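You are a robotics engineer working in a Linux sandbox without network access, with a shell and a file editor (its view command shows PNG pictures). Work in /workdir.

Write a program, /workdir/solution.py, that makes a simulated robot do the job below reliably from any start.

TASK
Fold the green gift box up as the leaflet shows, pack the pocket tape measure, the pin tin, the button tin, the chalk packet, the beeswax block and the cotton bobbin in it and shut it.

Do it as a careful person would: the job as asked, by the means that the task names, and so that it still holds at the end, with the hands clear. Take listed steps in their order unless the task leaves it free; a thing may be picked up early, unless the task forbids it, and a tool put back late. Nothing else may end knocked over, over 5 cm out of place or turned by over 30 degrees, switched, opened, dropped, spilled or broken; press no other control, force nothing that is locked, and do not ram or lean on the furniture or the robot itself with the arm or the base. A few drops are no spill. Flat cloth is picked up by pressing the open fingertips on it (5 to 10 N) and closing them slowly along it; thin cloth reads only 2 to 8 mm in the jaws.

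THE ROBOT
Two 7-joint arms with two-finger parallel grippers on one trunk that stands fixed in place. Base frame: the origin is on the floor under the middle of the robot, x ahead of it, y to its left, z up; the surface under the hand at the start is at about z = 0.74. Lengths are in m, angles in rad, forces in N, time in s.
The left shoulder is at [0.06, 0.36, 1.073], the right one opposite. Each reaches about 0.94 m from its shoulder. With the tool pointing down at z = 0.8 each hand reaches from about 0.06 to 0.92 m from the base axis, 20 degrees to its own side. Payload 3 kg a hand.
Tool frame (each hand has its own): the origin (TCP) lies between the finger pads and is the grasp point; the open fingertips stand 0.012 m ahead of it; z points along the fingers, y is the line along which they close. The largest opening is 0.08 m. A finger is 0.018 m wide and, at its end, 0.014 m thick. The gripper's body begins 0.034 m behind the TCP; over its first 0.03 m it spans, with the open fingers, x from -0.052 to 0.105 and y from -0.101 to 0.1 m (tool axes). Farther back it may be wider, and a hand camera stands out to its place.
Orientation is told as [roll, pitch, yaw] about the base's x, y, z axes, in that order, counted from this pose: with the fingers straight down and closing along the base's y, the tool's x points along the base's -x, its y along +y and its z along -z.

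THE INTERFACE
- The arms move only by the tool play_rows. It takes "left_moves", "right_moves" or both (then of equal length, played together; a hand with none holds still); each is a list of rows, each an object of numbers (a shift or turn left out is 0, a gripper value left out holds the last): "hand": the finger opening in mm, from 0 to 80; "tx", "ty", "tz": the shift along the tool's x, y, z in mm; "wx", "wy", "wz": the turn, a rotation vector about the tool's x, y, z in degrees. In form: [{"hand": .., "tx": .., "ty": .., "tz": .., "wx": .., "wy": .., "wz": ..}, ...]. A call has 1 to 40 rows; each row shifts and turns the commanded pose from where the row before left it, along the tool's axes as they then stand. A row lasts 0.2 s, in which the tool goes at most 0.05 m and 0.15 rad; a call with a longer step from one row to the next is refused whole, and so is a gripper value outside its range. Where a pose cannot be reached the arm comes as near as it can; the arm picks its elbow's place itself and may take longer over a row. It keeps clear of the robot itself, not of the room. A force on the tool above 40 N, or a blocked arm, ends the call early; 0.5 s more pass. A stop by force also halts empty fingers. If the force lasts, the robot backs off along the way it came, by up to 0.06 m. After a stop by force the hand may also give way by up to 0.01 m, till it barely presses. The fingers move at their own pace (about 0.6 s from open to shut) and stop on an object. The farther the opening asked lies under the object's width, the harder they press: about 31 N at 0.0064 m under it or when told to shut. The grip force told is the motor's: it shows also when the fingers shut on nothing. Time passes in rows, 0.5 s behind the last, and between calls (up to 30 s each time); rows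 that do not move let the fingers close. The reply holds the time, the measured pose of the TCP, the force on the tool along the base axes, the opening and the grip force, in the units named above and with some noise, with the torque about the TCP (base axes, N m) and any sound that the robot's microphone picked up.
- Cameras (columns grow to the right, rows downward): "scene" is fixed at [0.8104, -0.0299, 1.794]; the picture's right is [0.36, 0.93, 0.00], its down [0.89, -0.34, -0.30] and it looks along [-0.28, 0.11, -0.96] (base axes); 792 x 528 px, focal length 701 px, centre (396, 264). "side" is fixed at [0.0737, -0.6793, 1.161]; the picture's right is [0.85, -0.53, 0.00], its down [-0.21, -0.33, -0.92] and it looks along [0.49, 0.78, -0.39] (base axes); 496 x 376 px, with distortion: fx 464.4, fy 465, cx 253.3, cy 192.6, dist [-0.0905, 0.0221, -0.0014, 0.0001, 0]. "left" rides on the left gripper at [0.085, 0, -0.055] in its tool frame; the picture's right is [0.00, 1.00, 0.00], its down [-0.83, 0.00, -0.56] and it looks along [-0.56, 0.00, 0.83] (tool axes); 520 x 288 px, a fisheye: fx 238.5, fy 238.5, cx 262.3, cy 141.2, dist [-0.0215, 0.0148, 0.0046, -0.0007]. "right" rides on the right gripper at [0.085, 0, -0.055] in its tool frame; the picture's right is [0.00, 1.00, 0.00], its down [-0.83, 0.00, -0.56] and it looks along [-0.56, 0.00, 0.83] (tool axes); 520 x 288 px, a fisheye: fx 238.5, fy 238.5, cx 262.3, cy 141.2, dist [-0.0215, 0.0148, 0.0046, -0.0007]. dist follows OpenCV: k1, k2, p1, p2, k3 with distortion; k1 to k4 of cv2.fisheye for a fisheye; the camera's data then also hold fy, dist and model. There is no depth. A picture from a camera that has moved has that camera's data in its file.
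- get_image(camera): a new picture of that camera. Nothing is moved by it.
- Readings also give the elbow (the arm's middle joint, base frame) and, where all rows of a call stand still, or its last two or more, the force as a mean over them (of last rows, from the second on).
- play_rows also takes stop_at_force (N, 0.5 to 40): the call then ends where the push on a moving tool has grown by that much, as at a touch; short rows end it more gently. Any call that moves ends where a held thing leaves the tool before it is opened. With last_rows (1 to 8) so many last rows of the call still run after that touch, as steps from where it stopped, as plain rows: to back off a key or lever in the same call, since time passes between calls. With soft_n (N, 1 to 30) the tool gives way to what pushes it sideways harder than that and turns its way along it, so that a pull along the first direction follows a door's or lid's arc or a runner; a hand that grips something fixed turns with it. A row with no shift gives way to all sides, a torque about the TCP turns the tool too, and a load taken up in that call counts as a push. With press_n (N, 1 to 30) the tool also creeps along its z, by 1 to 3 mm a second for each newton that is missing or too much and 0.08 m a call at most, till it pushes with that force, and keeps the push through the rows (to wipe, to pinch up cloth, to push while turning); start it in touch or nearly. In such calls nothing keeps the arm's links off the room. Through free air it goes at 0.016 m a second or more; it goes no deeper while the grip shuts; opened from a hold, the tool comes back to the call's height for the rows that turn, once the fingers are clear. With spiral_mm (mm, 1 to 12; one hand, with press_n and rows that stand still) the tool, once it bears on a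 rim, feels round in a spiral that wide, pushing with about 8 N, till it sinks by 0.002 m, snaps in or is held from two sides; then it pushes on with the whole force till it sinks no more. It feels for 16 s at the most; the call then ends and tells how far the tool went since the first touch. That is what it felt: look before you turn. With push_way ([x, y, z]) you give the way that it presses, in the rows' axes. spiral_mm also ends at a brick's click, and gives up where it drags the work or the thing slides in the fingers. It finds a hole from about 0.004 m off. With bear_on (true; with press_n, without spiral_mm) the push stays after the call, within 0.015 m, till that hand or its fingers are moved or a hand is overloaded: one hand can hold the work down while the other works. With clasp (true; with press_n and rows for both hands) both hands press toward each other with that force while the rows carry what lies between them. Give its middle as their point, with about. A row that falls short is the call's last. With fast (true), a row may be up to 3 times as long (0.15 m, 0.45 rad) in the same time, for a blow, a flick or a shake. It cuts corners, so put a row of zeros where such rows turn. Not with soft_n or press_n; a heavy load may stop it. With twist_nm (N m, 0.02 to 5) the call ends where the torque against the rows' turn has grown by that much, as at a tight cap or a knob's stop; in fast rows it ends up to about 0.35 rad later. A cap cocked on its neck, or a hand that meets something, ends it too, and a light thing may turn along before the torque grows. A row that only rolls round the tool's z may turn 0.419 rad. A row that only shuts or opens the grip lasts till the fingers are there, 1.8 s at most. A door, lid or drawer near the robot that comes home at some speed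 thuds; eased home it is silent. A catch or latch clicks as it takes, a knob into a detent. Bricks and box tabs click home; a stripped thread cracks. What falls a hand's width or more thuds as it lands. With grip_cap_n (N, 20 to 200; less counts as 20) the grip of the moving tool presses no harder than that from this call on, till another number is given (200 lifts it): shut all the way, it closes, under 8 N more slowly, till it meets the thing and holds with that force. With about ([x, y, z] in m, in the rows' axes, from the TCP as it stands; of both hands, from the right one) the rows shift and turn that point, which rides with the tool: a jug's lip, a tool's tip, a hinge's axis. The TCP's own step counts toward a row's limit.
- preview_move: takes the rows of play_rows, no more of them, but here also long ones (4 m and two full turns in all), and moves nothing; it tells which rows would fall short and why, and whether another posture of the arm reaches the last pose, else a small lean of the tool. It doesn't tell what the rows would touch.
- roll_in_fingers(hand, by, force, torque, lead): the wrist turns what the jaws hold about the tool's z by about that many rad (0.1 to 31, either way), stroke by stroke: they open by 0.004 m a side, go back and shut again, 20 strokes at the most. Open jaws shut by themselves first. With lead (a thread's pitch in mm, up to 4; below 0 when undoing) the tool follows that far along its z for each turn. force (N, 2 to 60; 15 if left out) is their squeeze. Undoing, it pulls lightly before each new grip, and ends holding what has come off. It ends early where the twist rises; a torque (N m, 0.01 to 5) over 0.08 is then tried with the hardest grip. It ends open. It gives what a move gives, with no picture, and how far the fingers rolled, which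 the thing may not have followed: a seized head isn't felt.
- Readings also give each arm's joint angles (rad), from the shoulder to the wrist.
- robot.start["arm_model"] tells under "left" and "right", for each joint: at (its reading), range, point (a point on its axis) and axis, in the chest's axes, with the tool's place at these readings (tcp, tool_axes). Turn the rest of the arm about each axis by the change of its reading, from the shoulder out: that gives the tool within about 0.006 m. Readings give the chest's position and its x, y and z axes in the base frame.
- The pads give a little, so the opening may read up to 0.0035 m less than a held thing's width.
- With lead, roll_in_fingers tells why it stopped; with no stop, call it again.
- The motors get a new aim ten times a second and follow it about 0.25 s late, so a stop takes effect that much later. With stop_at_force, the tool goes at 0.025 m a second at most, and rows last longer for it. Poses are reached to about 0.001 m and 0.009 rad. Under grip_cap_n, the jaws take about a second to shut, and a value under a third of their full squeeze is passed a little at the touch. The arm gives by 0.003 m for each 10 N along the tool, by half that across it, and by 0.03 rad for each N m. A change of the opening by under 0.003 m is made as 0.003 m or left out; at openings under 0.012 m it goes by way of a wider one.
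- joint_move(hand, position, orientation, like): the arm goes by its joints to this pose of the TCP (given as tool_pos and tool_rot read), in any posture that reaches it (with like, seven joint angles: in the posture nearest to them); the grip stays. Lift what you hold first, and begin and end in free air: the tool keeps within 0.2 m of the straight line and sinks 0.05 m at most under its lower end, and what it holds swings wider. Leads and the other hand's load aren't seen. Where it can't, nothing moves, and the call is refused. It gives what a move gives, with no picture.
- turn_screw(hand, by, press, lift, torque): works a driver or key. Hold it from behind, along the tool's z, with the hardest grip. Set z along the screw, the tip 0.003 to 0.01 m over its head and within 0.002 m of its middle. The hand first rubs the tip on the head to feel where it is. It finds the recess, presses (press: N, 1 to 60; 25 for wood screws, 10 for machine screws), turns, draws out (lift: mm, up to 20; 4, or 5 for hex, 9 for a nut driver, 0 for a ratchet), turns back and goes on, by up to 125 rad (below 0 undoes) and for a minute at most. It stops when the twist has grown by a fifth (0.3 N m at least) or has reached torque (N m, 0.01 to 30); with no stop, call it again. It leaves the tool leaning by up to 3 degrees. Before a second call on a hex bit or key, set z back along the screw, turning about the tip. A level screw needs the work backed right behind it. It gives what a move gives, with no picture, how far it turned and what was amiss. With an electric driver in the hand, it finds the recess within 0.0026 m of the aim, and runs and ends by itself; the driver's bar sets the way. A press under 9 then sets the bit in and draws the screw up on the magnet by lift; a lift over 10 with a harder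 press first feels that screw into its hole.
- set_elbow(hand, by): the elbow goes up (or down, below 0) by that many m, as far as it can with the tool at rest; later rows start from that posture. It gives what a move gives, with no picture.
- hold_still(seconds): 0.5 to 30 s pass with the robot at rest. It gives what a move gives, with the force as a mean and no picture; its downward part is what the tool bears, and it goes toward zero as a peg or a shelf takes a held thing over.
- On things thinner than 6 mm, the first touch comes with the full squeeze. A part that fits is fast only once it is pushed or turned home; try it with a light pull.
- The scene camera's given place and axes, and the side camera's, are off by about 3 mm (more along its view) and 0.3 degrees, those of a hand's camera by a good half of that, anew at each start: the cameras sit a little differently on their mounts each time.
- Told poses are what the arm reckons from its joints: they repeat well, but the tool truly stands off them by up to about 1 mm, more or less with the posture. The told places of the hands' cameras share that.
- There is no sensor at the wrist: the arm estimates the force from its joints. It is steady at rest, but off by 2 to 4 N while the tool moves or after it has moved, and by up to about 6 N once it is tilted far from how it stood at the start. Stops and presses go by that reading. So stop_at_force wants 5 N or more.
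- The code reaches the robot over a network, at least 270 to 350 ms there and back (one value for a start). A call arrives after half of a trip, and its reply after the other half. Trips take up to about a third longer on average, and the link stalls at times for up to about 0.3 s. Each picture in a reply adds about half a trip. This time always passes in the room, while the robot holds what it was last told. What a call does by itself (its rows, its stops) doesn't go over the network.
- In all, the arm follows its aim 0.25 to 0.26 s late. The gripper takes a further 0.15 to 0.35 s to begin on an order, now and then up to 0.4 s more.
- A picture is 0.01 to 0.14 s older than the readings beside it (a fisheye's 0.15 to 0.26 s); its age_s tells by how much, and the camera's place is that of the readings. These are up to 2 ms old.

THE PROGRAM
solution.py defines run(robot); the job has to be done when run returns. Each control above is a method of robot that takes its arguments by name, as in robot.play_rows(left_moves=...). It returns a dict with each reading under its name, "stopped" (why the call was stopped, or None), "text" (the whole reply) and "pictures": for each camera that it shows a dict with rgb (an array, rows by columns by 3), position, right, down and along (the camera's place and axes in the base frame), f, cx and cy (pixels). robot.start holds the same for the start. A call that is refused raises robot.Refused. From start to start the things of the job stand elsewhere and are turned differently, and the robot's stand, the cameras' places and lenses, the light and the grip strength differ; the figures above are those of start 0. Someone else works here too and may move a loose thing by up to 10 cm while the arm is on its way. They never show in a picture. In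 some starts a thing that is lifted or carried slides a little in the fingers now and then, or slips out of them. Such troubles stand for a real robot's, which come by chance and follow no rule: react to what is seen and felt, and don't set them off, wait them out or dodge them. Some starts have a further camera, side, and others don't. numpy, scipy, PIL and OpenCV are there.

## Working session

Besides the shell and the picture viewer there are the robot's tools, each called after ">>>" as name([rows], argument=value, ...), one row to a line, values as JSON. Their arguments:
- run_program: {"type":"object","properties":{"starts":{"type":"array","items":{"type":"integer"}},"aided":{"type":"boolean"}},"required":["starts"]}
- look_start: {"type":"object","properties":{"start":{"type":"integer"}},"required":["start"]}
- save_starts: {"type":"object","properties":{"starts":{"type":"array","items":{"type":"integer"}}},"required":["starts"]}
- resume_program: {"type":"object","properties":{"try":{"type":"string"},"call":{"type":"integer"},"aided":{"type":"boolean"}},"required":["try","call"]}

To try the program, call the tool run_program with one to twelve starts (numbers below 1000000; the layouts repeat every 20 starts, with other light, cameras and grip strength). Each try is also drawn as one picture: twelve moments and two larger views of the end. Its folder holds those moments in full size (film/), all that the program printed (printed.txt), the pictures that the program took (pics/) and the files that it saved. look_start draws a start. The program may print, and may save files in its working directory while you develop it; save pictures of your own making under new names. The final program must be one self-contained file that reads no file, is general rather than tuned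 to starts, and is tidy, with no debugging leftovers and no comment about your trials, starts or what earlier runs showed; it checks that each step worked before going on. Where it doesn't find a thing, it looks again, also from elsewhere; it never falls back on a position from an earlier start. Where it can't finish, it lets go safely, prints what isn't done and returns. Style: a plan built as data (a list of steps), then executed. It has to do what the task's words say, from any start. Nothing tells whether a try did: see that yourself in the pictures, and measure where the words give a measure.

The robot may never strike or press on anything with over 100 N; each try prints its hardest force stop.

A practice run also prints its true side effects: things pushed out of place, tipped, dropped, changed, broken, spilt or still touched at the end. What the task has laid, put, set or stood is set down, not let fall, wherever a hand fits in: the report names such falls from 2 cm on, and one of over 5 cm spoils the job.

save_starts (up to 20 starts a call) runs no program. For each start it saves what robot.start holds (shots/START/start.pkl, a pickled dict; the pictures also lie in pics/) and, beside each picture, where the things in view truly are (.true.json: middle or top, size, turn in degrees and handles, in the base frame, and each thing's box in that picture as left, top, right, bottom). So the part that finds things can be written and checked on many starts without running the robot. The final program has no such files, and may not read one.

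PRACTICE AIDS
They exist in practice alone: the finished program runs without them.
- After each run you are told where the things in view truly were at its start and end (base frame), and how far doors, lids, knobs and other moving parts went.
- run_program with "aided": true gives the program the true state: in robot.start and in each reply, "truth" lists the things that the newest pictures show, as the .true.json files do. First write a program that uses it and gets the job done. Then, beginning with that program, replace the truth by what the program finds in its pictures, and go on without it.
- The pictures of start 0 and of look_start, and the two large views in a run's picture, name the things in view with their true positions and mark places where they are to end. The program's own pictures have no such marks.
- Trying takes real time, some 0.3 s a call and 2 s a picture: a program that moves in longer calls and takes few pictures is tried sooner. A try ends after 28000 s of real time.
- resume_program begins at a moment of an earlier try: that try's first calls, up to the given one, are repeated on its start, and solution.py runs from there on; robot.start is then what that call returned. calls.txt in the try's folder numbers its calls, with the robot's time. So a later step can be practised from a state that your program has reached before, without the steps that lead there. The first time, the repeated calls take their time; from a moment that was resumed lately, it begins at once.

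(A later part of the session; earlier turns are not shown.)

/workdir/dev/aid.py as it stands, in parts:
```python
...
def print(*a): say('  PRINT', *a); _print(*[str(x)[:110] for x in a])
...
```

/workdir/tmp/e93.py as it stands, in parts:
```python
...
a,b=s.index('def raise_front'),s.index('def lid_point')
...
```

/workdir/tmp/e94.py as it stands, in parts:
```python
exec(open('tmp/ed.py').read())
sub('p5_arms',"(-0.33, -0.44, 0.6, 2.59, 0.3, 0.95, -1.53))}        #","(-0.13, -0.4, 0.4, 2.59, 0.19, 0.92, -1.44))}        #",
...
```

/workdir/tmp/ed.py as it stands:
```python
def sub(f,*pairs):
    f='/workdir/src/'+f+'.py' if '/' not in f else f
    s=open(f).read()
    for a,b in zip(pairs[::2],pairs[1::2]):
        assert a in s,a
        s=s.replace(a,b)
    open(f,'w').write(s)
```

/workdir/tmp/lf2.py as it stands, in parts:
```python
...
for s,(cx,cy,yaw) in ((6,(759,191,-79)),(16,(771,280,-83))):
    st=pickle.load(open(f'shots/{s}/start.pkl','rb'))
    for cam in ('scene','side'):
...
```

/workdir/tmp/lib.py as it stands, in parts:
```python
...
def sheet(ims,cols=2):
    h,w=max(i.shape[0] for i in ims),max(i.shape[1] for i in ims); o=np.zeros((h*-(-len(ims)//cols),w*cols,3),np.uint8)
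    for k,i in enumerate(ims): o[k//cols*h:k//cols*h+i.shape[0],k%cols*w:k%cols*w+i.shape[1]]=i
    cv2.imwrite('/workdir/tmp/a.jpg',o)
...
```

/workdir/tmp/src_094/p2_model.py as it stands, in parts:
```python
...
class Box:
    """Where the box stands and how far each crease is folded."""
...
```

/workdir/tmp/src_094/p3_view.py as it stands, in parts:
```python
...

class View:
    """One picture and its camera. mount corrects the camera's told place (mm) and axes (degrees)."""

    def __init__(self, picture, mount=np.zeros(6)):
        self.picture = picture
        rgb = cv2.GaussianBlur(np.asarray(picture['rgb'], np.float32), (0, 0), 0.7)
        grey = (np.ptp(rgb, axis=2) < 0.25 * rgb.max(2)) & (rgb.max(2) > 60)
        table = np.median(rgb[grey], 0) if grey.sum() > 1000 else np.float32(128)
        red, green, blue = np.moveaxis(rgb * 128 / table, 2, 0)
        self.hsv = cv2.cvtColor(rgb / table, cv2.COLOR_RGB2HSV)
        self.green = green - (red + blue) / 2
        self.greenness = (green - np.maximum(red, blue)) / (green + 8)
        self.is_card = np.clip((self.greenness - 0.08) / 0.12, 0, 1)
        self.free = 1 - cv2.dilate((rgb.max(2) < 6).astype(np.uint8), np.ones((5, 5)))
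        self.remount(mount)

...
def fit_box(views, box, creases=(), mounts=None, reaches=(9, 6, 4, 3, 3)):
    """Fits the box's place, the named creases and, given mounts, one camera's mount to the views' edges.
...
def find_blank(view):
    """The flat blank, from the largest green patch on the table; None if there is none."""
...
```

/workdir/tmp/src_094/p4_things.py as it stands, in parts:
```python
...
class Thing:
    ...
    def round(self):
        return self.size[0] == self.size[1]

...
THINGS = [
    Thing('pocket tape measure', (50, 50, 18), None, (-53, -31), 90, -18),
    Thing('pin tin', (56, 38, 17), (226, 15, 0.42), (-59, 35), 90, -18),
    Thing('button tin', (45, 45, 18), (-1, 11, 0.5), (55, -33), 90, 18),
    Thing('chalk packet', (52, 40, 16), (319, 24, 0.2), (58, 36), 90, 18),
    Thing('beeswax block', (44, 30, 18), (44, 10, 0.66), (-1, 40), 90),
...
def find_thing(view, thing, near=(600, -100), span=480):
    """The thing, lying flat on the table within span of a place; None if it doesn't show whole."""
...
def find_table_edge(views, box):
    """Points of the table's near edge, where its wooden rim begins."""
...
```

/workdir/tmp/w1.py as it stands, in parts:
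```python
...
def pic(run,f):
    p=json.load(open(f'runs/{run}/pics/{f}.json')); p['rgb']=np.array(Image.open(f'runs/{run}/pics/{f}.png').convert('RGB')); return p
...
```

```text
truly, at the start (base frame, m): green gift box middle [0.39, 0.113, 0.741], turned 7.0 degrees; pocket tape measure middle [0.475, -0.134, 0.749], turned 127.0 degrees; green gift box inside top [0.389, 0.115, 0.743], turned 7.0 degrees; pin tin middle [0.318, -0.18, 0.748], turned -145.0 degrees; button tin middle [0.538, -0.347, 0.749], turned 169.0 degrees; chalk packet middle [0.567, -0.262, 0.748], turned -68.0 degrees; beeswax block middle [0.568, -0.111, 0.749], turned -63.0 degrees; cotton bobbin middle [0.379, -0.286, 0.749], turned 94.0 degrees; green gift box right side middle [0.505, 0.128, 0.741], turned to 0.0 degrees (shut 90.0, open 0.0); green gift box right front ear middle [0.519, 0.021, 0.741], turned to -0.0 degrees (shut 90.0, open 0.0); green gift box right back ear middle [0.492, 0.233, 0.741], turned to 0.0 degrees (shut 90.0, open 0.0); green gift box front wall middle [0.403, 0.007, 0.741], turned to -0.0 degrees (shut 90.0, open 0.0); green gift box wall top middle [0.406, -0.021, 0.741], turned to -0.0 degrees (shut 90.0, open 0.0); green gift box back wall middle [0.376, 0.219, 0.741], turned to -0.0 degrees (shut 90.0, open 0.0); green gift box inner wall middle [0.41, -0.049, 0.741], turned to -0.0 degrees (shut 90.0, open 0.0); green gift box right lid wing middle [0.469, 0.336, 0.741], turned to 0.0 degrees (shut 90.0, open 0.0)
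truly, at the end (base frame, m): green gift box middle [0.39, 0.113, 0.741], turned 7.0 degrees; pocket tape measure middle [0.475, -0.134, 0.749], turned 127.0 degrees; green gift box inside top [0.389, 0.115, 0.743], turned 7.0 degrees; pin tin middle [0.318, -0.18, 0.748], turned -145.0 degrees; button tin middle [0.538, -0.347, 0.749], turned 169.0 degrees; chalk packet middle [0.567, -0.262, 0.748], turned -68.0 degrees; beeswax block middle [0.568, -0.111, 0.749], turned -63.0 degrees; cotton bobbin middle [0.379, -0.286, 0.749], turned 94.0 degrees; green gift box lid flap middle [0.352, 0.416, 0.741], turned to 0.0 degrees (shut 90.0, open 0.0); green gift box right lid wing middle [0.469, 0.336, 0.741], turned to 0.0 degrees (shut 90.0, open 0.0); green gift box inner wall middle [0.41, -0.049, 0.741], turned to -0.0 degrees (shut 90.0, open 0.0); green gift box lid middle [0.364, 0.32, 0.741], turned to 0.0 degrees (shut 90.0, open 0.0); green gift box wall top middle [0.406, -0.021, 0.741], turned to -0.0 degrees (shut 90.0, open 0.0); green gift box front wall middle [0.403, 0.007, 0.741], turned to -0.0 degrees (shut 90.0, open 0.0); green gift box right front ear middle [0.519, 0.021, 0.741], turned to -0.0 degrees (shut 90.0, open 0.0); green gift box left lid wing middle [0.258, 0.31, 0.741], turned to 0.0 degrees (shut 90.0, open 0.0)
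truly, parts that move: green gift box right side turns from 90 (shut) to 0 (open) degrees: 0 at the start, 0 to 0 on the way, 0 at the end; green gift box right front ear turns from 90 (shut) to 0 (open) degrees: -0 at the start, -0 to -0 on the way, -0 at the end; green gift box right back ear turns from 90 (shut) to 0 (open) degrees: 0 at the start, 0 to 0 on the way, 0 at the end; green gift box front wall turns from 90 (shut) to 0 (open) degrees: -0 at the start, -0 to -0 on the way, -0 at the end; green gift box wall top turns from 90 (shut) to 0 (open) degrees: -0 at the start, -0 to -0 on the way, -0 at the end; green gift box back wall turns from 90 (shut) to 0 (open) degrees: -0 at the start, -0 to -0 on the way, -0 at the end; green gift box inner wall turns from 90 (shut) to 0 (open) degrees: -0 at the start, -0 to -0 on the way, -0 at the end; green gift box right lid wing turns from 90 (shut) to 0 (open) degrees: 0 at the start, 0 to 0 on the way, 0 at the end
find the blank and the things: the cotton bobbin is not to be seen
find the blank and the things: the cotton bobbin is not to be seen
find the blank and the things: the pocket tape measure is not to be seen
find the blank and the things: the chalk packet is not to be seen
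find the blank and the things: the pocket tape measure is not to be seen
Not done: find the blank and the things; slide the blank within reach; start the far side; start the near side; stand the near side up; stand the far side up; turn the far front ear in; turn the near front ear in; fold the front wall over the ears; slide the lid within reach; turn the far back ear in; turn the near back ear in; crease the near wing; crease the far wing; start the flap; raise the back wall; pack the pocket tape measure; pack the pin tin; pack the button tin; pack the chalk packet; pack the beeswax block; pack the cotton bobbin; shut the lid
```

```bash
cd /workdir; ls runs/096_start588/pics/*.png | xargs -n1 basename | tr '\n' ' ' | cut -c1-900; python - <<'E'
import cv2,numpy as np,glob
ps=sorted(glob.glob('runs/096_start588/pics/*_right.png'))
t=[]
for p in ps[1:13]:
    im=cv2.imread(p); cv2.putText(im,p.split('/')[-1][:3],(60,20),0,0.6,(0,255,255),2); t.append(im)
cv2.imwrite('tmp/a.jpg',np.vstack([np.hstack(t[i:i+3]) for i in range(0,12,3)]))
E
cat tmp/w1.py | head -30
```

```text
000_left.png 000_right.png 000_scene.png 000_side.png 001_left.png 004_left.png 006_left.png 009_left.png 013_right.png 015_right.png 018_right.png 020_right.png 023_right.png 025_right.png 028_right.png 031_right.png 034_right.png 044_left.png 047_left.png 049_left.png 052_left.png 056_right.png 058_right.png 061_right.png 063_right.png 066_right.png 068_right.png 071_right.png 073_right.png 076_right.png 086_left.png 088_left.png 091_left.png 093_left.png 097_right.png 099_right.png 101_right.png 104_right.png 106_right.png 108_right.png 111_right.png 113_right.png 116_right.png 125_left.png 128_left.png 130_left.png 132_left.png 136_right.png 138_right.png 140_right.png 143_right.png 145_right.png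 147_right.png 149_right.png 152_right.png 154_right.png 163_left.png 165_left.png 168_left.png 170_left.png 173_right.png 175_right.png 178_right.png 180_right.png 182_right.png 184_right.pn
exec(open('tmp/lib.py').read())
from PIL import Image
def pic(run,f):
    p=json.load(open(f'runs/{run}/pics/{f}.json')); p['rgb']=np.array(Image.open(f'runs/{run}/pics/{f}.png').convert('RGB')); return p
if __name__=='__main__':
    ims=[]
    for f in ('483_right','487_right','481_right'):
        v=View(pic('092_start500',f))
        around = cv2.medianBlur(np.uint8(np.clip(80 * v.hsv[..., 2], 0, 255)), 151) / 80
        mask = (v.hsv[..., 1] < 0.25) & (v.hsv[..., 2] > 1.3 * np.maximum(around, 0.7))
        print(find_thing(v,THINGS[0],(345,-193),160))
        ims+= [v.picture['rgb'][:,:,::-1], np.dstack([mask*255,np.clip(v.hsv[...,2]*100,0,255),np.clip(v.hsv[...,1]*255,0,255)]).astype(np.uint8)]
        print(v.hsv[50,225:310:3].round(2).T)
    sheet(ims)
```

View /workdir/tmp/a.jpg

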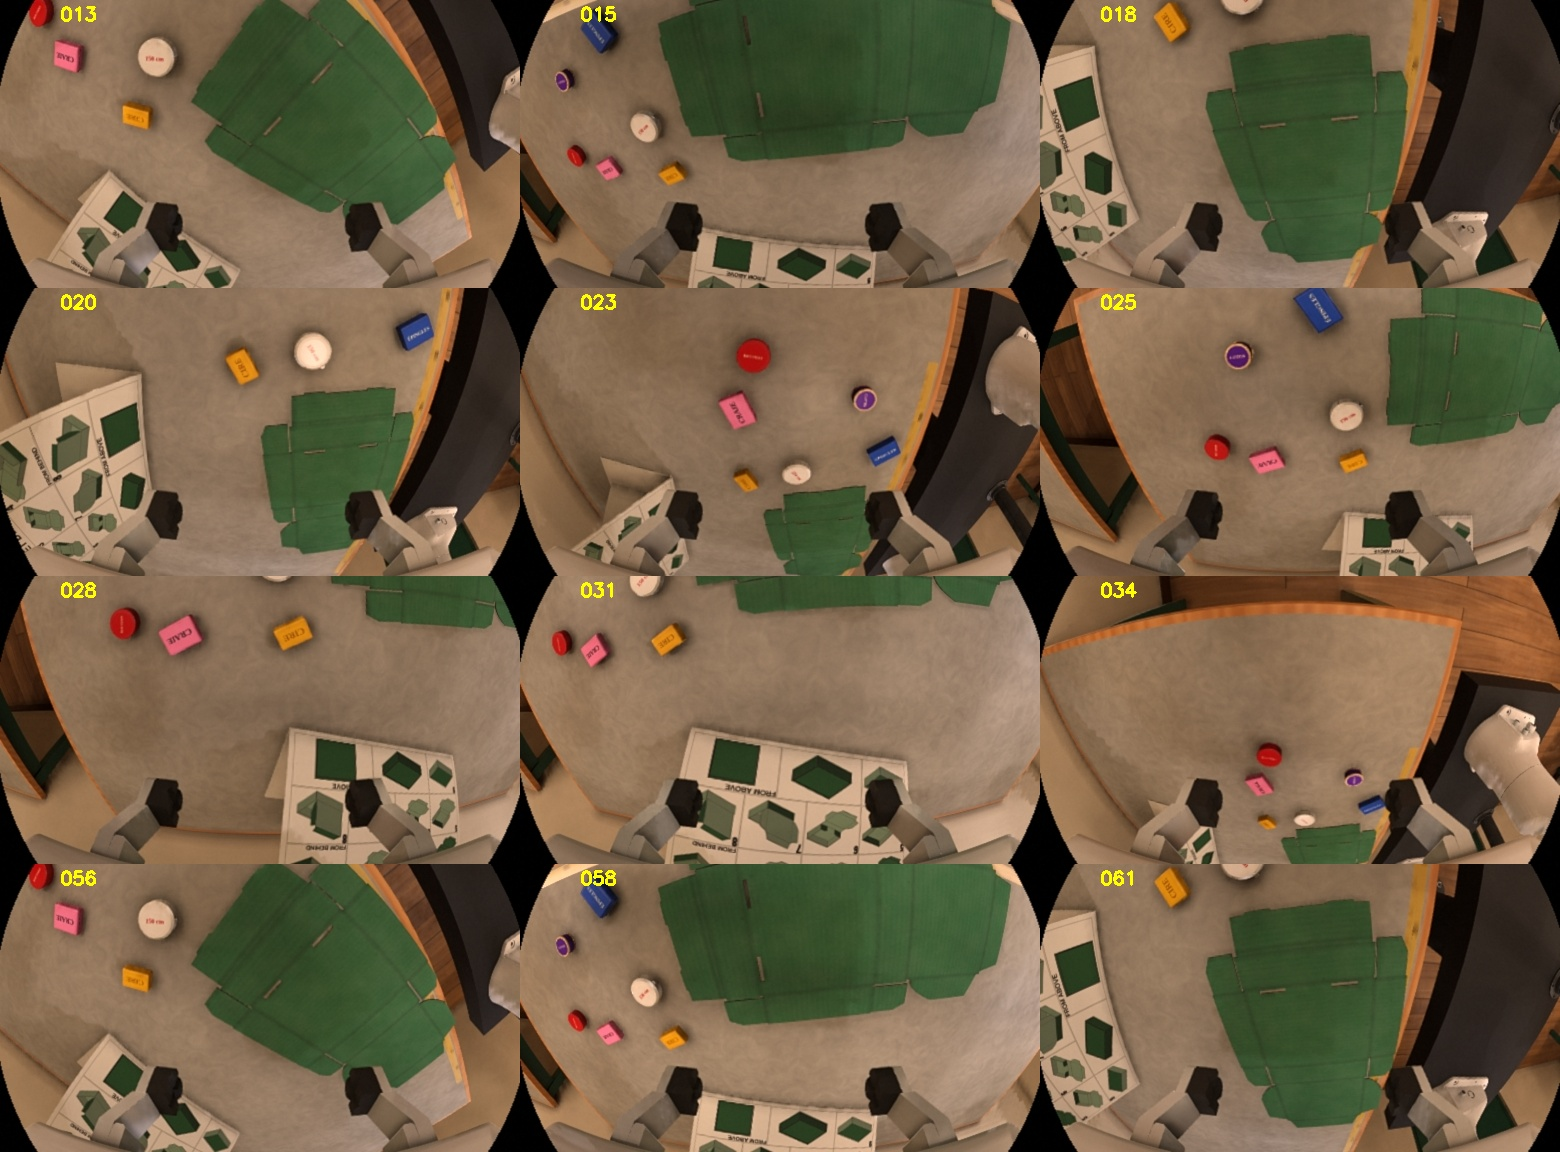

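```bash
cd /workdir; cat tmp/lib.py | head -20; ls shots | tr '\n' ' '; cat > tmp/c1.py <<'E'
import glob,cv2,numpy as np,os
from PIL import Image
def load(f): return cv2.GaussianBlur(np.asarray(Image.open(f).convert('RGB'),np.float32),(0,0),0.7)
def old(rgb):
    grey=(np.ptp(rgb,axis=2)<0.25*rgb.max(2))&(rgb.max(2)>60)
    return (np.median(rgb[grey],0) if grey.sum()>1000 else np.full(3,128.)),grey.sum()
if __name__=='__main__':
    for f in sorted(glob.glob('runs/096_start588/pics/0[0-3]*_*t.png')):
        rgb=load(f); print(f[-14:],*old(rgb),np.median(rgb[100:130,100:130].reshape(-1,3),0).round())
E
python tmp/c1.py
```

```text
import sys,json,pickle,time,glob
exec(''.join(open(f).read() for f in sorted(glob.glob('/workdir/src/p*.py')))+open('/workdir/dev/aid.py').read().split('class Spy')[0])
def load(run):
    d=sorted(glob.glob(f'/workdir/runs/{run}*'))[-1]; return pickle.load(open(glob.glob(d+'/**/views.pkl',recursive=True)[0],'rb'))
def mk(e,mount=None):
    p={**e['picture'],'rgb':cv2.imdecode(e['picture']['rgb'],1)}; m=mount if mount is not None else e['mount'] if e['mount'] is not None else np.zeros(6)
    v=View(p,m); v.free=np.unpackbits(e['free'])[:v.free.size].reshape(v.free.shape).copy(); return v
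def draw(v,box=None,text='',k=1.5,box2=None):
    im=np.array(v.picture['rgb'])[:,:,::-1].astype(float); im=255*(im/255)**0.75; im[v.free==0]*=(0.7,0.7,1.0); im=cv2.resize(im.astype(np.uint8),None,fx=k,fy=k,interpolation=cv2.INTER_CUBIC)
    for b,c in ((box,(0,0,255)),(box2,(255,255,0))):
        if b:
            n,p,w=silhouette(v,b)
            for u in v.project(b.place(n,p)): cv2.circle(im,tuple(np.int32(((u+0.5)*k-0.5)*16)),14,c,-1,8,4)
    cv2.putText(im,text,(5,18),0,0.6,(0,255,255),2); return im
def sheet(ims,cols=2):
    h,w=max(i.shape[0] for i in ims),max(i.shape[1] for i in ims); o=np.zeros((h*-(-len(ims)//cols),w*cols,3),np.uint8)
    for k,i in enumerate(ims): o[k//cols*h:k//cols*h+i.shape[0],k%cols*w:k%cols*w+i.shape[1]]=i
    cv2.imwrite('/workdir/tmp/a.jpg',o)
def diff(box, t):
    d = t.to_box((box.x, box.y, TABLE))
0 1 10 11 12 13 14 15 16 17 18 19 2 3 4 5 6 7 8 9 s/000_left.png [127.22568  118.3771   104.122284] 98569 [123. 113.  96.]
/000_right.png [128. 128. 128.] 0 [47. 24.  9.]
s/001_left.png [131.1527   122.01196  107.165955] 99176 [127. 116.  98.]
s/004_left.png [126.0415   116.728775 101.20277 ] 53580 [11.  9.  7.]
s/006_left.png [130.25195 120.92776 105.50324] 71450 [112. 105.  88.]
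s/009_left.png [144.12683  134.78076  119.163864] 73480 [61. 99. 63.]
/013_right.png [151.18028  133.47684  124.193535] 1366 [154. 124.  95.]
/015_right.png [158.2034  135.89563 120.71934] 3122 [131. 105.  80.]
/018_right.png [128. 128. 128.] 893 [151. 123.  97.]
/020_right.png [160.94305 137.6937  121.99076] 1073 [212. 175. 142.]
/023_right.png [128. 128. 128.] 242 [141. 113.  87.]
/025_right.png [128. 128. 128.] 610 [139. 110.  81.]
/028_right.png [128. 128. 128.] 3 [133. 105.  78.]
/031_right.png [172.37128 148.08798 131.14444] 1686 [156. 126.  98.]
/034_right.png [128. 128. 128.] 172 [145. 115.  85.]
```

```bash
cd /workdir; cat > tmp/c2.py <<'E'
exec(open('tmp/c1.py').read().split("if __name__")[0])
def new(rgb):
    pixels = rgb[::2, ::2].reshape(-1, 3)
    pixels = pixels[(pixels.max(1) > 60) & (pixels[:, 1] < 1.2 * pixels[:, ::2].max(1))]
    colour = np.full(3, 128, np.float32)
    for spread in (0.5, 0.25, 0.25):
        grey = np.ptp(pixels / colour, axis=1) < spread * (pixels / colour).max(1)
        if grey.sum() > 250:
            colour = np.median(pixels[grey], 0)
    return colour
def tint(c): return np.log(c[::2]/c[1])
if __name__=='__main__':
    rows=[]
    for r in sorted(glob.glob('runs/09[256]_start*')):
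        out=r[5:]
        for cam in ('left','right'):
            fs=sorted(glob.glob(f'{r}/pics/*_{cam}.png'))
            O=[];N=[]
            for f in fs:
                rgb=load(f); O.append(old(rgb)[0]); N.append(new(rgb))
            O=np.array(O);N=np.array(N); tn=np.array([tint(c) for c in N]); to=np.array([tint(c) for c in O]); m=np.median(tn,0)
            out+=f' | {cam[0]} tint {m.round(2)} spread new {abs(tn-m).max():.2f} old {abs(to-m).max():.2f} dV {abs(np.log(N[:,1]/O[:,1])).max():.2f}'
        print(out,flush=True)
E
python tmp/c2.py
```

```text
092_start500 | l tint [-0.   -0.05] spread new 0.02 old 0.02 dV 0.02 | r tint [-0.03 -0.07] spread new 0.02 old 0.02 dV 0.01
092_start502 | l tint [ 0.  -0.1] spread new 0.01 old 0.02 dV 0.04 | r tint [ 0.   -0.09] spread new 0.01 old 0.01 dV 0.01
092_start503 | l tint [ 0.05 -0.12] spread new 0.01 old 0.01 dV 0.01 | r tint [ 0.06 -0.1 ] spread new 0.03 old 0.03 dV 0.01
092_start505 | l tint [ 0.04 -0.08] spread new 0.01 old 0.01 dV 0.00 | r tint [ 0.03 -0.1 ] spread new 0.01 old 0.01 dV 0.01
092_start506 | l tint [ 0.01 -0.11] spread new 0.01 old 0.01 dV 0.01 | r tint [ 0.05 -0.15] spread new 0.02 old 0.01 dV 0.02
092_start507 | l tint [ 0.07 -0.1 ] spread new 0.01 old 0.01 dV 0.01 | r tint [ 0.09 -0.11] spread new 0.01 old 0.01 dV 0.01
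092_start509 | l tint [-0.03 -0.07] spread new 0.02 old 0.02 dV 0.01 | r tint [ 0.03 -0.1 ] spread new 0.03 old 0.02 dV 0.04
092_start512 | l tint [-0.   -0.08] spread new 0.02 old 0.02 dV 0.01 | r tint [ 0.12 -0.16] spread new 0.01 old 0.02 dV 0.08
092_start513 | l tint [ 0.05 -0.1 ] spread new 0.01 old 0.01 dV 0.01 | r tint [ 0.05 -0.07] spread new 0.02 old 0.02 dV 0.01
092_start515 | l tint [ 0.05 -0.12] spread new 0.02 old 0.02 dV 0.01 | r tint [ 0.04 -0.1 ] spread new 0.01 old 0.01 dV 0.01
092_start516 | l tint [ 0.03 -0.08] spread new 0.03 old 0.03 dV 0.01 | r tint [ 0.02 -0.1 ] spread new 0.03 old 0.02 dV 0.01
092_start518 | l tint [-0.03 -0.04] spread new 0.03 old 0.03 dV 0.01 | r tint [ 0.03 -0.08] spread new 0.08 old 0.05 dV 0.03
095_start540 | l tint [ 0.04 -0.14] spread new 0.02 old 0.02 dV 0.03 | r tint [ 0.01 -0.13] spread new 0.02 old 0.02 dV 0.01
095_start541 | l tint [ 0.04 -0.16] spread new 0.01 old 0.01 dV 0.01 | r tint [ 0.03 -0.18] spread new 0.01 old 0.01 dV 0.01
095_start543 | l tint [ 0.03 -0.11] spread new 0.01 old 0.01 dV 0.01 | r tint [-0.03 -0.06] spread new 0.01 old 0.01 dV 0.00
095_start544 | l tint [ 0.05 -0.08] spread new 0.03 old 0.03 dV 0.00 | r tint [ 0.07 -0.12] spread new 0.02 old 0.02 dV 0.02
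095_start546 | l tint [-0.05 -0.04] spread new 0.03 old 0.03 dV 0.01 | r tint [ 0.04 -0.11] spread new 0.02 old 0.02 dV 0.01
095_start548 | l tint [ 0.06 -0.12] spread new 0.02 old 0.03 dV 0.04 | r tint [ 0.07 -0.09] spread new 0.04 old 0.04 dV 0.03
095_start549 | l tint [ 0.02 -0.07] spread new 0.01 old 0.01 dV 0.00 | r tint [ 0.03 -0.11] spread new 0.02 old 0.01 dV 0.02
095_start550 | l tint [ 0.03 -0.07] spread new 0.03 old 0.03 dV 0.00 | r tint [ 0.06 -0.1 ] spread new 0.04 old 0.03 dV 0.02
095_start551 | l tint [ 0.03 -0.08] spread new 0.01 old 0.01 dV 0.00 | r tint [ 0.03 -0.09] spread new 0.02 old 0.02 dV 0.01
095_start554 | l tint [ 0.01 -0.14] spread new 0.02 old 0.02 dV 0.01 | r tint [-0.17 -0.04] spread new 0.03 old 0.03 dV 0.01
095_start557 | l tint [ 0.01 -0.11] spread new 0.01 old 0.01 dV 0.00 | r tint [ 0.02 -0.15] spread new 0.01 old 0.01 dV 0.01
095_start559 | l tint [ 0.   -0.07] spread new 0.02 old 0.02 dV 0.00 | r tint [ 0.05 -0.11] spread new 0.02 old 0.02 dV 0.01
096_start562 | l tint [-0.03 -0.04] spread new 0.01 old 0.01 dV 0.01 | r tint [-0.02 -0.06] spread new 0.01 old 0.01 dV 0.01
096_start565 | l tint [ 0.01 -0.08] spread new 0.01 old 0.01 dV 0.00 | r tint [-0.01 -0.06] spread new 0.03 old 0.02 dV 0.00
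096_start567 | l tint [ 0.01 -0.07] spread new 0.01 old 0.01 dV 0.02 | r tint [-0.01 -0.07] spread new 0.01 old 0.01 dV 0.00
096_start572 | l tint [-0.02 -0.06] spread new 0.01 old 0.01 dV 0.00 | r tint [-0.04 -0.04] spread new 0.02 old 0.02 dV 0.00
096_start573 | l tint [ 0.04 -0.07] spread new 0.00 old 0.00 dV 0.00 | r tint [-0.03 -0.05] spread new 0.01 old 0.01 dV 0.00
096_start575 | l tint [ 0.01 -0.03] spread new 0.02 old 0.02 dV 0.01 | r tint [ 0.03 -0.05] spread new 0.03 old 0.03 dV 0.01
096_start576 | l tint [ 0.02 -0.11] spread new 0.04 old 0.03 dV 0.01 | r tint [-0.01 -0.09] spread new 0.04 old 0.03 dV 0.01
096_start578 | l tint [ 0.04 -0.08] spread new 0.01 old 0.01 dV 0.01 | r tint [ 0.04 -0.09] spread new 0.02 old 0.02 dV 0.05
096_start580 | l tint [ 0.08 -0.12] spread new 0.02 old 0.02 dV 0.03 | r tint [ 0.06 -0.08] spread new 0.02 old 0.02 dV 0.02
096_start583 | l tint [ 0.04 -0.08] spread new 0.01 old 0.01 dV 0.01 | r tint [ 0.05 -0.13] spread new 0.01 old 0.01 dV 0.01
096_start586 | l tint [ 0.01 -0.09] spread new 0.01 old 0.03 dV 0.01 | r tint [-0.05 -0.07] spread new 0.02 old 0.02 dV 0.00
096_start588 | l tint [ 0.08 -0.15] spread new 0.06 old 0.06 dV 0.02 | r tint [ 0.22 -0.26] spread new 0.03 old 0.26 dV 0.23
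```

```bash
cd /workdir; python - <<'E'
exec(open('tmp/ed.py').read())
sub('p3_view','''        grey = (np.ptp(rgb, axis=2) < 0.25 * rgb.max(2)) & (rgb.max(2) > 60)
        table = np.median(rgb[grey], 0) if grey.sum() > 1000 else np.float32(128)
''','''        table = table_colour(rgb)
''','''class View:
''','''def table_colour(rgb):
    """The colour in which the grey table shows under the light and the camera's cast."""
    pixels = rgb[::2, ::2].reshape(-1, 3)
    pixels = pixels[(pixels.max(1) > 60) & (pixels[:, 1] < 1.2 * pixels[:, ::2].max(1))]
    colour = np.full(3, 128, np.float32)
    for spread in (0.5, 0.25, 0.25):
        grey = np.ptp(pixels / colour, axis=1) < spread * (pixels / colour).max(1)
        if grey.sum() > 250:
            colour = np.median(pixels[grey], 0)
    return colour


class View:
''')
E
cat > tmp/c3.py <<'E'
exec(open('tmp/w1.py').read().split("if __name__")[0])
true={'pocket tape measure':(475,-134),'pin tin':(318,-180),'button tin':(538,-347),'chalk packet':(567,-262),'beeswax block':(568,-111),'cotton bobbin':(379,-286)}
for gain in ((1,1,1),(1.1,1,0.9),(0.6,1,1.7),(0.8,1.12,1.3),(0.8,0.88,1.3),(0.55,0.55,0.55),(1.25,1.25,1.25)):
  print('gain',gain)
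  for f in ('020','023','025','028'):
    p=pic('096_start588',f+'_right'); p['rgb']=np.clip(p['rgb']*np.array(gain),0,255).astype(np.uint8); v=View(p)
    o=[]
    for t in THINGS:
        s=find_thing(v,t); o.append(f'{t.name[:6]} '+(f'{np.linalg.norm(s.middle-true[t.name]):3.0f}/{s.misfit:.2f}' if s else '   -    '))
    print('  ',f,' | '.join(o))
  p=pic('096_start588','018_right'); p['rgb']=np.clip(p['rgb']*np.array(gain),0,255).astype(np.uint8); v=View(p)
  b,sh=fit_box([v],Box(392,110,6)); print('   box',round(b.x,1),round(b.y,1),round(b.yaw,1),round(sh,2),len(find_table_edge([v],b)),np.median(find_table_edge([v],b)[:,0]).round())
E
python tmp/c3.py
```

```text
gain (1, 1, 1)
   020 pocket   2/0.13 | pin ti   2/0.07 | button    -     | chalk     -     | beeswa   1/0.05 | cotton    -    
   023 pocket   3/0.20 | pin ti   2/0.10 | button   1/0.05 | chalk    2/0.14 | beeswa   2/0.24 | cotton   5/0.11
   025 pocket   2/0.25 | pin ti    -     | button   2/0.15 | chalk    1/0.07 | beeswa   1/0.24 | cotton   3/0.09
   028 pocket    -     | pin ti    -     | button   2/0.08 | chalk    1/0.15 | beeswa   1/0.08 | cotton    -    
   box 388.7 112.9 7.0 0.97 199 233.0
gain (1.1, 1, 0.9)
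   020 pocket   2/0.14 | pin ti   2/0.07 | button    -     | chalk     -     | beeswa   1/0.04 | cotton    -    
   023 pocket   3/0.20 | pin ti   2/0.10 | button   1/0.05 | chalk    2/0.15 | beeswa   2/0.24 | cotton   5/0.11
   025 pocket   2/0.25 | pin ti    -     | button   2/0.15 | chalk    1/0.07 | beeswa   1/0.24 | cotton   3/0.09
   028 pocket    -     | pin ti    -     | button   2/0.08 | chalk    1/0.14 | beeswa   1/0.07 | cotton    -    
   box 388.7 112.8 7.0 0.97 197 233.0
gain (0.6, 1, 1.7)
   020 pocket   2/0.13 | pin ti   2/0.07 | button    -     | chalk     -     | beeswa   1/0.05 | cotton    -    
   023 pocket   3/0.20 | pin ti   2/0.10 | button   1/0.05 | chalk    2/0.15 | beeswa   2/0.24 | cotton   5/0.11
   025 pocket   2/0.25 | pin ti    -     | button   2/0.15 | chalk    1/0.07 | beeswa   1/0.24 | cotton   3/0.09
   028 pocket    -     | pin ti    -     | button   2/0.08 | chalk    1/0.14 | beeswa   1/0.08 | cotton    -    
   box 388.7 112.9 7.0 0.97 199 233.0
gain (0.8, 1.12, 1.3)
   020 pocket   2/0.14 | pin ti   2/0.07 | button    -     | chalk     -     | beeswa   1/0.05 | cotton    -    
   023 pocket   3/0.20 | pin ti   2/0.10 | button   1/0.05 | chalk    2/0.15 | beeswa   2/0.24 | cotton   5/0.11
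   025 pocket   2/0.24 | pin ti    -     | button   2/0.15 | chalk    1/0.08 | beeswa   1/0.24 | cotton   3/0.09
   028 pocket    -     | pin ti    -     | button   2/0.08 | chalk    1/0.15 | beeswa   1/0.07 | cotton    -    
   box 388.6 112.8 6.9 0.97 202 233.0
gain (0.8, 0.88, 1.3)
   020 pocket   2/0.13 | pin ti   2/0.07 | button    -     | chalk     -     | beeswa   1/0.05 | cotton    -    
   023 pocket   3/0.20 | pin ti   2/0.10 | button   1/0.05 | chalk    2/0.14 | beeswa   2/0.24 | cotton   5/0.11
   025 pocket   2/0.24 | pin ti    -     | button   2/0.15 | chalk    1/0.08 | beeswa   1/0.24 | cotton   3/0.09
   028 pocket    -     | pin ti    -     | button   2/0.08 | chalk    1/0.14 | beeswa   1/0.07 | cotton    -    
   box 388.6 113.0 6.9 0.96 201 233.0
gain (0.55, 0.55, 0.55)
   020 pocket   2/0.13 | pin ti   2/0.07 | button    -     | chalk     -     | beeswa   1/0.04 | cotton    -    
   023 pocket   3/0.20 | pin ti   2/0.10 | button   1/0.05 | chalk    2/0.12 | beeswa   2/0.24 | cotton   5/0.11
   025 pocket   2/0.25 | pin ti    -     | button   2/0.15 | chalk    1/0.09 | beeswa   1/0.23 | cotton   2/0.02
   028 pocket    -     | pin ti    -     | button   2/0.07 | chalk    1/0.17 | beeswa   1/0.09 | cotton    -    
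   box 388.6 112.9 6.9 0.96 199 233.0
gain (1.25, 1.25, 1.25)
   020 pocket    -     | pin ti   2/0.07 | button    -     | chalk     -     | beeswa   1/0.05 | cotton    -    
   023 pocket   3/0.20 | pin ti   2/0.10 | button   1/0.05 | chalk    2/0.15 | beeswa   2/0.24 | cotton   5/0.11
   025 pocket   2/0.25 | pin ti    -     | button   2/0.15 | chalk    1/0.07 | beeswa   1/0.25 | cotton   3/0.09
   028 pocket    -     | pin ti    -     | button   2/0.08 | chalk    1/0.14 | beeswa   1/0.08 | cotton    -    
   box 388.7 112.8 7.0 0.97 204 233.0
```

>>> save_starts(starts=[700,701,702,703,704,705,706,707,708,709,710,711,712,713,714,715,716,717,718,719])

```text
shots/700: start.pkl, pics/000_scene.true.json, pics/000_right.true.json, pics/000_left.true.json, pics/000_side.true.json
shots/701: start.pkl, pics/000_scene.true.json, pics/000_right.true.json, pics/000_left.true.json, pics/000_side.true.json
shots/702: start.pkl, pics/000_scene.true.json, pics/000_right.true.json, pics/000_left.true.json, pics/000_side.true.json
shots/703: start.pkl, pics/000_scene.true.json, pics/000_right.true.json, pics/000_left.true.json, pics/000_side.true.json
shots/704: start.pkl, pics/000_scene.true.json, pics/000_right.true.json, pics/000_left.true.json, pics/000_side.true.json
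shots/705: start.pkl, pics/000_scene.true.json, pics/000_right.true.json, pics/000_left.true.json, pics/000_side.true.json
shots/706: start.pkl, pics/000_scene.true.json, pics/000_right.true.json, pics/000_left.true.json, pics/000_side.true.json
shots/707: start.pkl, pics/000_scene.true.json, pics/000_right.true.json, pics/000_left.true.json, pics/000_side.true.json
shots/708: start.pkl, pics/000_scene.true.json, pics/000_right.true.json, pics/000_left.true.json, pics/000_side.true.json
shots/709: start.pkl, pics/000_scene.true.json, pics/000_right.true.json, pics/000_left.true.json, pics/000_side.true.json
shots/710: start.pkl, pics/000_scene.true.json, pics/000_right.true.json, pics/000_left.true.json, pics/000_side.true.json
shots/711: start.pkl, pics/000_scene.true.json, pics/000_right.true.json, pics/000_left.true.json, pics/000_side.true.json
shots/712: start.pkl, pics/000_scene.true.json, pics/000_right.true.json, pics/000_left.true.json, pics/000_side.true.json
shots/713: start.pkl, pics/000_scene.true.json, pics/000_right.true.json, pics/000_left.true.json, pics/000_side.true.json
shots/714: start.pkl, pics/000_scene.true.json, pics/000_right.true.json, pics/000_left.true.json, pics/000_side.true.json
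shots/715: start.pkl, pics/000_scene.true.json, pics/000_right.true.json, pics/000_left.true.json, pics/000_side.true.json
shots/716: start.pkl, pics/000_scene.true.json, pics/000_right.true.json, pics/000_left.true.json, pics/000_side.true.json
shots/717: start.pkl, pics/000_scene.true.json, pics/000_right.true.json, pics/000_left.true.json, pics/000_side.true.json
shots/718: start.pkl, pics/000_scene.true.json, pics/000_right.true.json, pics/000_left.true.json, pics/000_side.true.json
shots/719: start.pkl, pics/000_scene.true.json, pics/000_right.true.json, pics/000_left.true.json, pics/000_side.true.json
```

```bash
cd /workdir; cat > tmp/c4.py <<'E'
exec(open('tmp/w1.py').read().split("if __name__")[0])
import os
ims=[]
for s in range(700,720):
    st=pickle.load(open(f'shots/{s}/start.pkl','rb'))
    o=f'{s}'
    for cam in ('left','right'):
        p=st['pictures'][cam]; v=View(p); rgb=cv2.GaussianBlur(np.asarray(p['rgb'],np.float32),(0,0),0.7); c=table_colour(rgb)
        tr=json.load(open(f'shots/{s}/pics/000_{cam}.true.json')); tr=tr if isinstance(tr,list) else tr.get('things',tr)
        T={t['name']:t for t in tr}
        o+=f' | {cam[0]} {c.round().astype(int)}'
        for t in THINGS:
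            if t.name in T:
                f=find_thing(v,t); o+=f' {t.name[:3]} '+(f"{np.linalg.norm(f.middle-1000*np.array(T[t.name]['middle'][:2])):.0f}" if f else '-')
        if cam=='left':
            b=find_blank(v)
            if b: b,sh=fit_box([v],b); o+=f' box {sh:.2f}'
        im=cv2.resize(np.array(p['rgb'])[:,:,::-1],(312,173),interpolation=cv2.INTER_AREA); cv2.putText(im,str(s),(40,16),0,0.5,(0,255,255),2); ims.append(im)
    print(o,flush=True)
sheet(ims,5)
E
python tmp/c4.py
python - <<'E'
exec(open('tmp/c2.py').read().split("if __name__")[0])
o=[]
for r in sorted(glob.glob('runs/09[256]_start*')):
    fs=sorted(glob.glob(f'{r}/pics/*_right.png'))[-16:]
    c=np.array([new(load(f)) for f in fs]); o.append((int(c.max()),int(c.min()),r[-3:]))
print(sorted(o))
E
```

```text
Traceback (most recent call last):
  File "/workdir/tmp/c4.py", line 14, in <module>
    f=find_thing(v,t); o+=f' {t.name[:3]} '+(f"{np.linalg.norm(f.middle-1000*np.array(T[t.name]['middle'][:2])):.0f}" if f else '-')
                                                                                      ~~~~~~~~~^^^^^^^^^^
KeyError: 'middle'
Traceback (most recent call last):
  File "<stdin>", line 1, in <module>
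  File "<string>", line 1
    exec(open('tmp/c1.py').read().split("
                                        ^
SyntaxError: unterminated string literal (detected at line 1)
```

View /workdir/tmp/a.jpg

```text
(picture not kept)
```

```bash
cd /workdir; python - <<'E'
import json
tr=json.load(open('shots/700/pics/000_right.true.json')); print(str(tr)[:500])
E
sed -i "s/T\[t.name\]\['middle'\]/[v_ for k_,v_ in T[t.name].items() if k_ in ('middle','top','position','pos','centre','center','at')][0]/" tmp/c4.py; python tmp/c4.py
python - <<'E'
exec(open('tmp/w1.py').read().split("if __name__")[0])
o=[]
for r in sorted(glob.glob('runs/09[256]_start*')):
    fs=sorted(glob.glob(f'{r}/pics/*_right.png'))[-16:]
    c=np.array([table_colour(np.asarray(Image.open(f).convert('RGB'),np.float32)) for f in fs]); o.append((int(c.max()),int(c.max(1).min()),r[-3:]))
print(sorted(o))
E
```

```text
{'time_s': 0.0, 'things': [{'name': 'green gift box', 'centre': [0.57, 0.204, 0.741], 'size': [0.183, 0.163, 0.003], 'yaw': -6.0, 'tilt': 0, 'foot_top_z': [0.74, 0.743], 'box': [435, -1, 526, 112]}, {'name': 'pocket tape measure', 'centre': [0.345, -0.193, 0.749], 'size': [0.05, 0.05, 0.018], 'yaw': 38.0, 'tilt': 0, 'foot_top_z': [0.74, 0.758], 'box': [313, -115, 360, -77]}, {'name': 'green gift box inside', 'top': [0.57, 0.205, 0.743], 'size': [0.156, 0.126], 'yaw': -6.0}, {'name': 'pin tin', '
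700 | l [134 132 121] poc - pin - but - cha 4 bee 4 cot - box 0.95 | r [147 143 129] poc - pin - but - cha 2 bee 3 cot -
701 | l [161 154 144] poc 1 pin - but - cha 2 bee 3 cot 3 box 0.99 | r [152 143 130] poc 3 pin - but - cha 3 bee 5 cot 2
702 | l [146 141 126] poc 5 pin - but 1 cha 1 bee 3 cot - box 0.89 | r [138 133 120] poc 2 pin 1 but 1 cha 1 bee 1 cot 2
703 | l [123 119 108] poc - pin - but 3 cha 2 bee 3 cot - box 0.86 | r [128 133 127] poc 2 pin 2 but 3 cha 3 bee 2 cot 0
704 | l [133 132 119] poc - pin 11 but 8 cha 8 bee 7 cot 9 box 0.96 | r [103 103  94] poc 2 pin 5 but 2 cha 4 bee 3 cot -
705 | l [137 126 105] poc 4 pin 8 but 7 cha 5 bee 5 cot 2 box 0.85 | r [132 126 108] poc 3 pin 4 but 1 cha 2 bee 3 cot 1
706 | l [154 146 133] poc 5 pin - but - cha 3 bee 2 cot 9 box 0.99 | r [118 111  99] poc 4 pin - but 2 cha 1 bee 1 cot 4
707 | l [150 148 132] poc 4 pin 5 but 3 cha 2 bee - cot - box 0.97 | r [151 140 114] poc 3 pin 6 but 5 cha 8 bee 10 cot -
708 | l [126 121 112] poc 6 pin - but 5 cha 5 bee 4 cot - box 0.97 | r [124 117 105] poc 0 pin - but 1 cha 1 bee 1 cot -
709 | l [129 121 109] poc 1 pin - but 1 cha 1 bee 2 cot 6 box 0.99 | r [132 128 118] poc 2 pin - but 3 cha - bee - cot 7
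710 | l [113 109 102] poc - pin - but 2 cha 2 bee 3 cot - box 1.00 | r [125 118 106] poc - pin - but 3 cha 1 bee - cot 1
711 | l [165 163 147] poc 4 pin 1 but 1 cha 1 bee 1 cot - box 1.00 | r [160 151 127] poc 4 pin 2 but - cha - bee 4 cot 1
712 | l [139 132 118] poc 5 pin 3 but 3 cha - bee 2 cot - box 0.99 | r [142 137 124] poc 2 pin 1 but 4 cha - bee 1 cot -
713 | l [157 150 135] poc 7 pin 6 but 5 cha 6 bee - cot - box 0.98 | r [147 146 132] poc 1 pin 1 but 2 cha 1 bee - cot 5
714 | l [123 122 116] poc 2 pin - but - cha 2 bee 4 cot 3 box 0.97 | r [120 125 119] poc - pin - but - cha - bee 0 cot 1
715 | l [136 135 132] poc 318 pin 4 but 3 cha - bee 4 cot - box 1.00 | r [133 127 119] poc 3 pin 2 but 1 cha 1 bee 2 cot 6
716 | l [128 123 109] poc - pin - but - cha 5 bee - cot - | r [138 129 112] poc - pin 2 but - cha 2 bee 2 cot 2
717 | l [142 143 132] poc 10 pin 4 but 6 cha 4 bee 3 cot - box 1.00 | r [142 143 131] poc 5 pin 4 but - cha 4 bee 5 cot 1
718 | l [176 171 157] poc - pin - but 8 cha - bee 6 cot - box 0.93 | r [165 162 155] poc 1 pin 1 but 2 cha 1 bee 1 cot 4
719 | l [160 153 135] poc 4 pin 4 but - cha - bee 6 cot 3 box 1.00 | r [140 133 118] poc 1 pin 2 but 2 cha 2 bee 3 cot 4
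[(108, 76, '548'), (127, 102, '572'), (128, 105, '507'), (129, 108, '554'), (131, 106, '509'), (132, 119, '502'), (137, 105, '576'), (137, 111, '500'), (137, 117, '557'), (138, 123, '583'), (139, 120, '546'), (141, 125, '551'), (143, 117, '516'), (143, 124, '586'), (143, 126, '505'), (145, 111, '512'), (145, 121, '513'), (149, 109, '540'), (151, 128, '549'), (151, 130, '567'), (151, 131, '588'), (152, 124, '573'), (152, 126, '559'), (153, 126, '541'), (156, 126, '565'), (158, 130, '543'), (159, 128, '562'), (161, 121, '575'), (170, 125, '544'), (170, 143, '518'), (171, 128, '578'), (172, 141, '515'), (173, 135, '506'), (175, 143, '550'), (177, 131, '580'), (194, 164, '503')]
```

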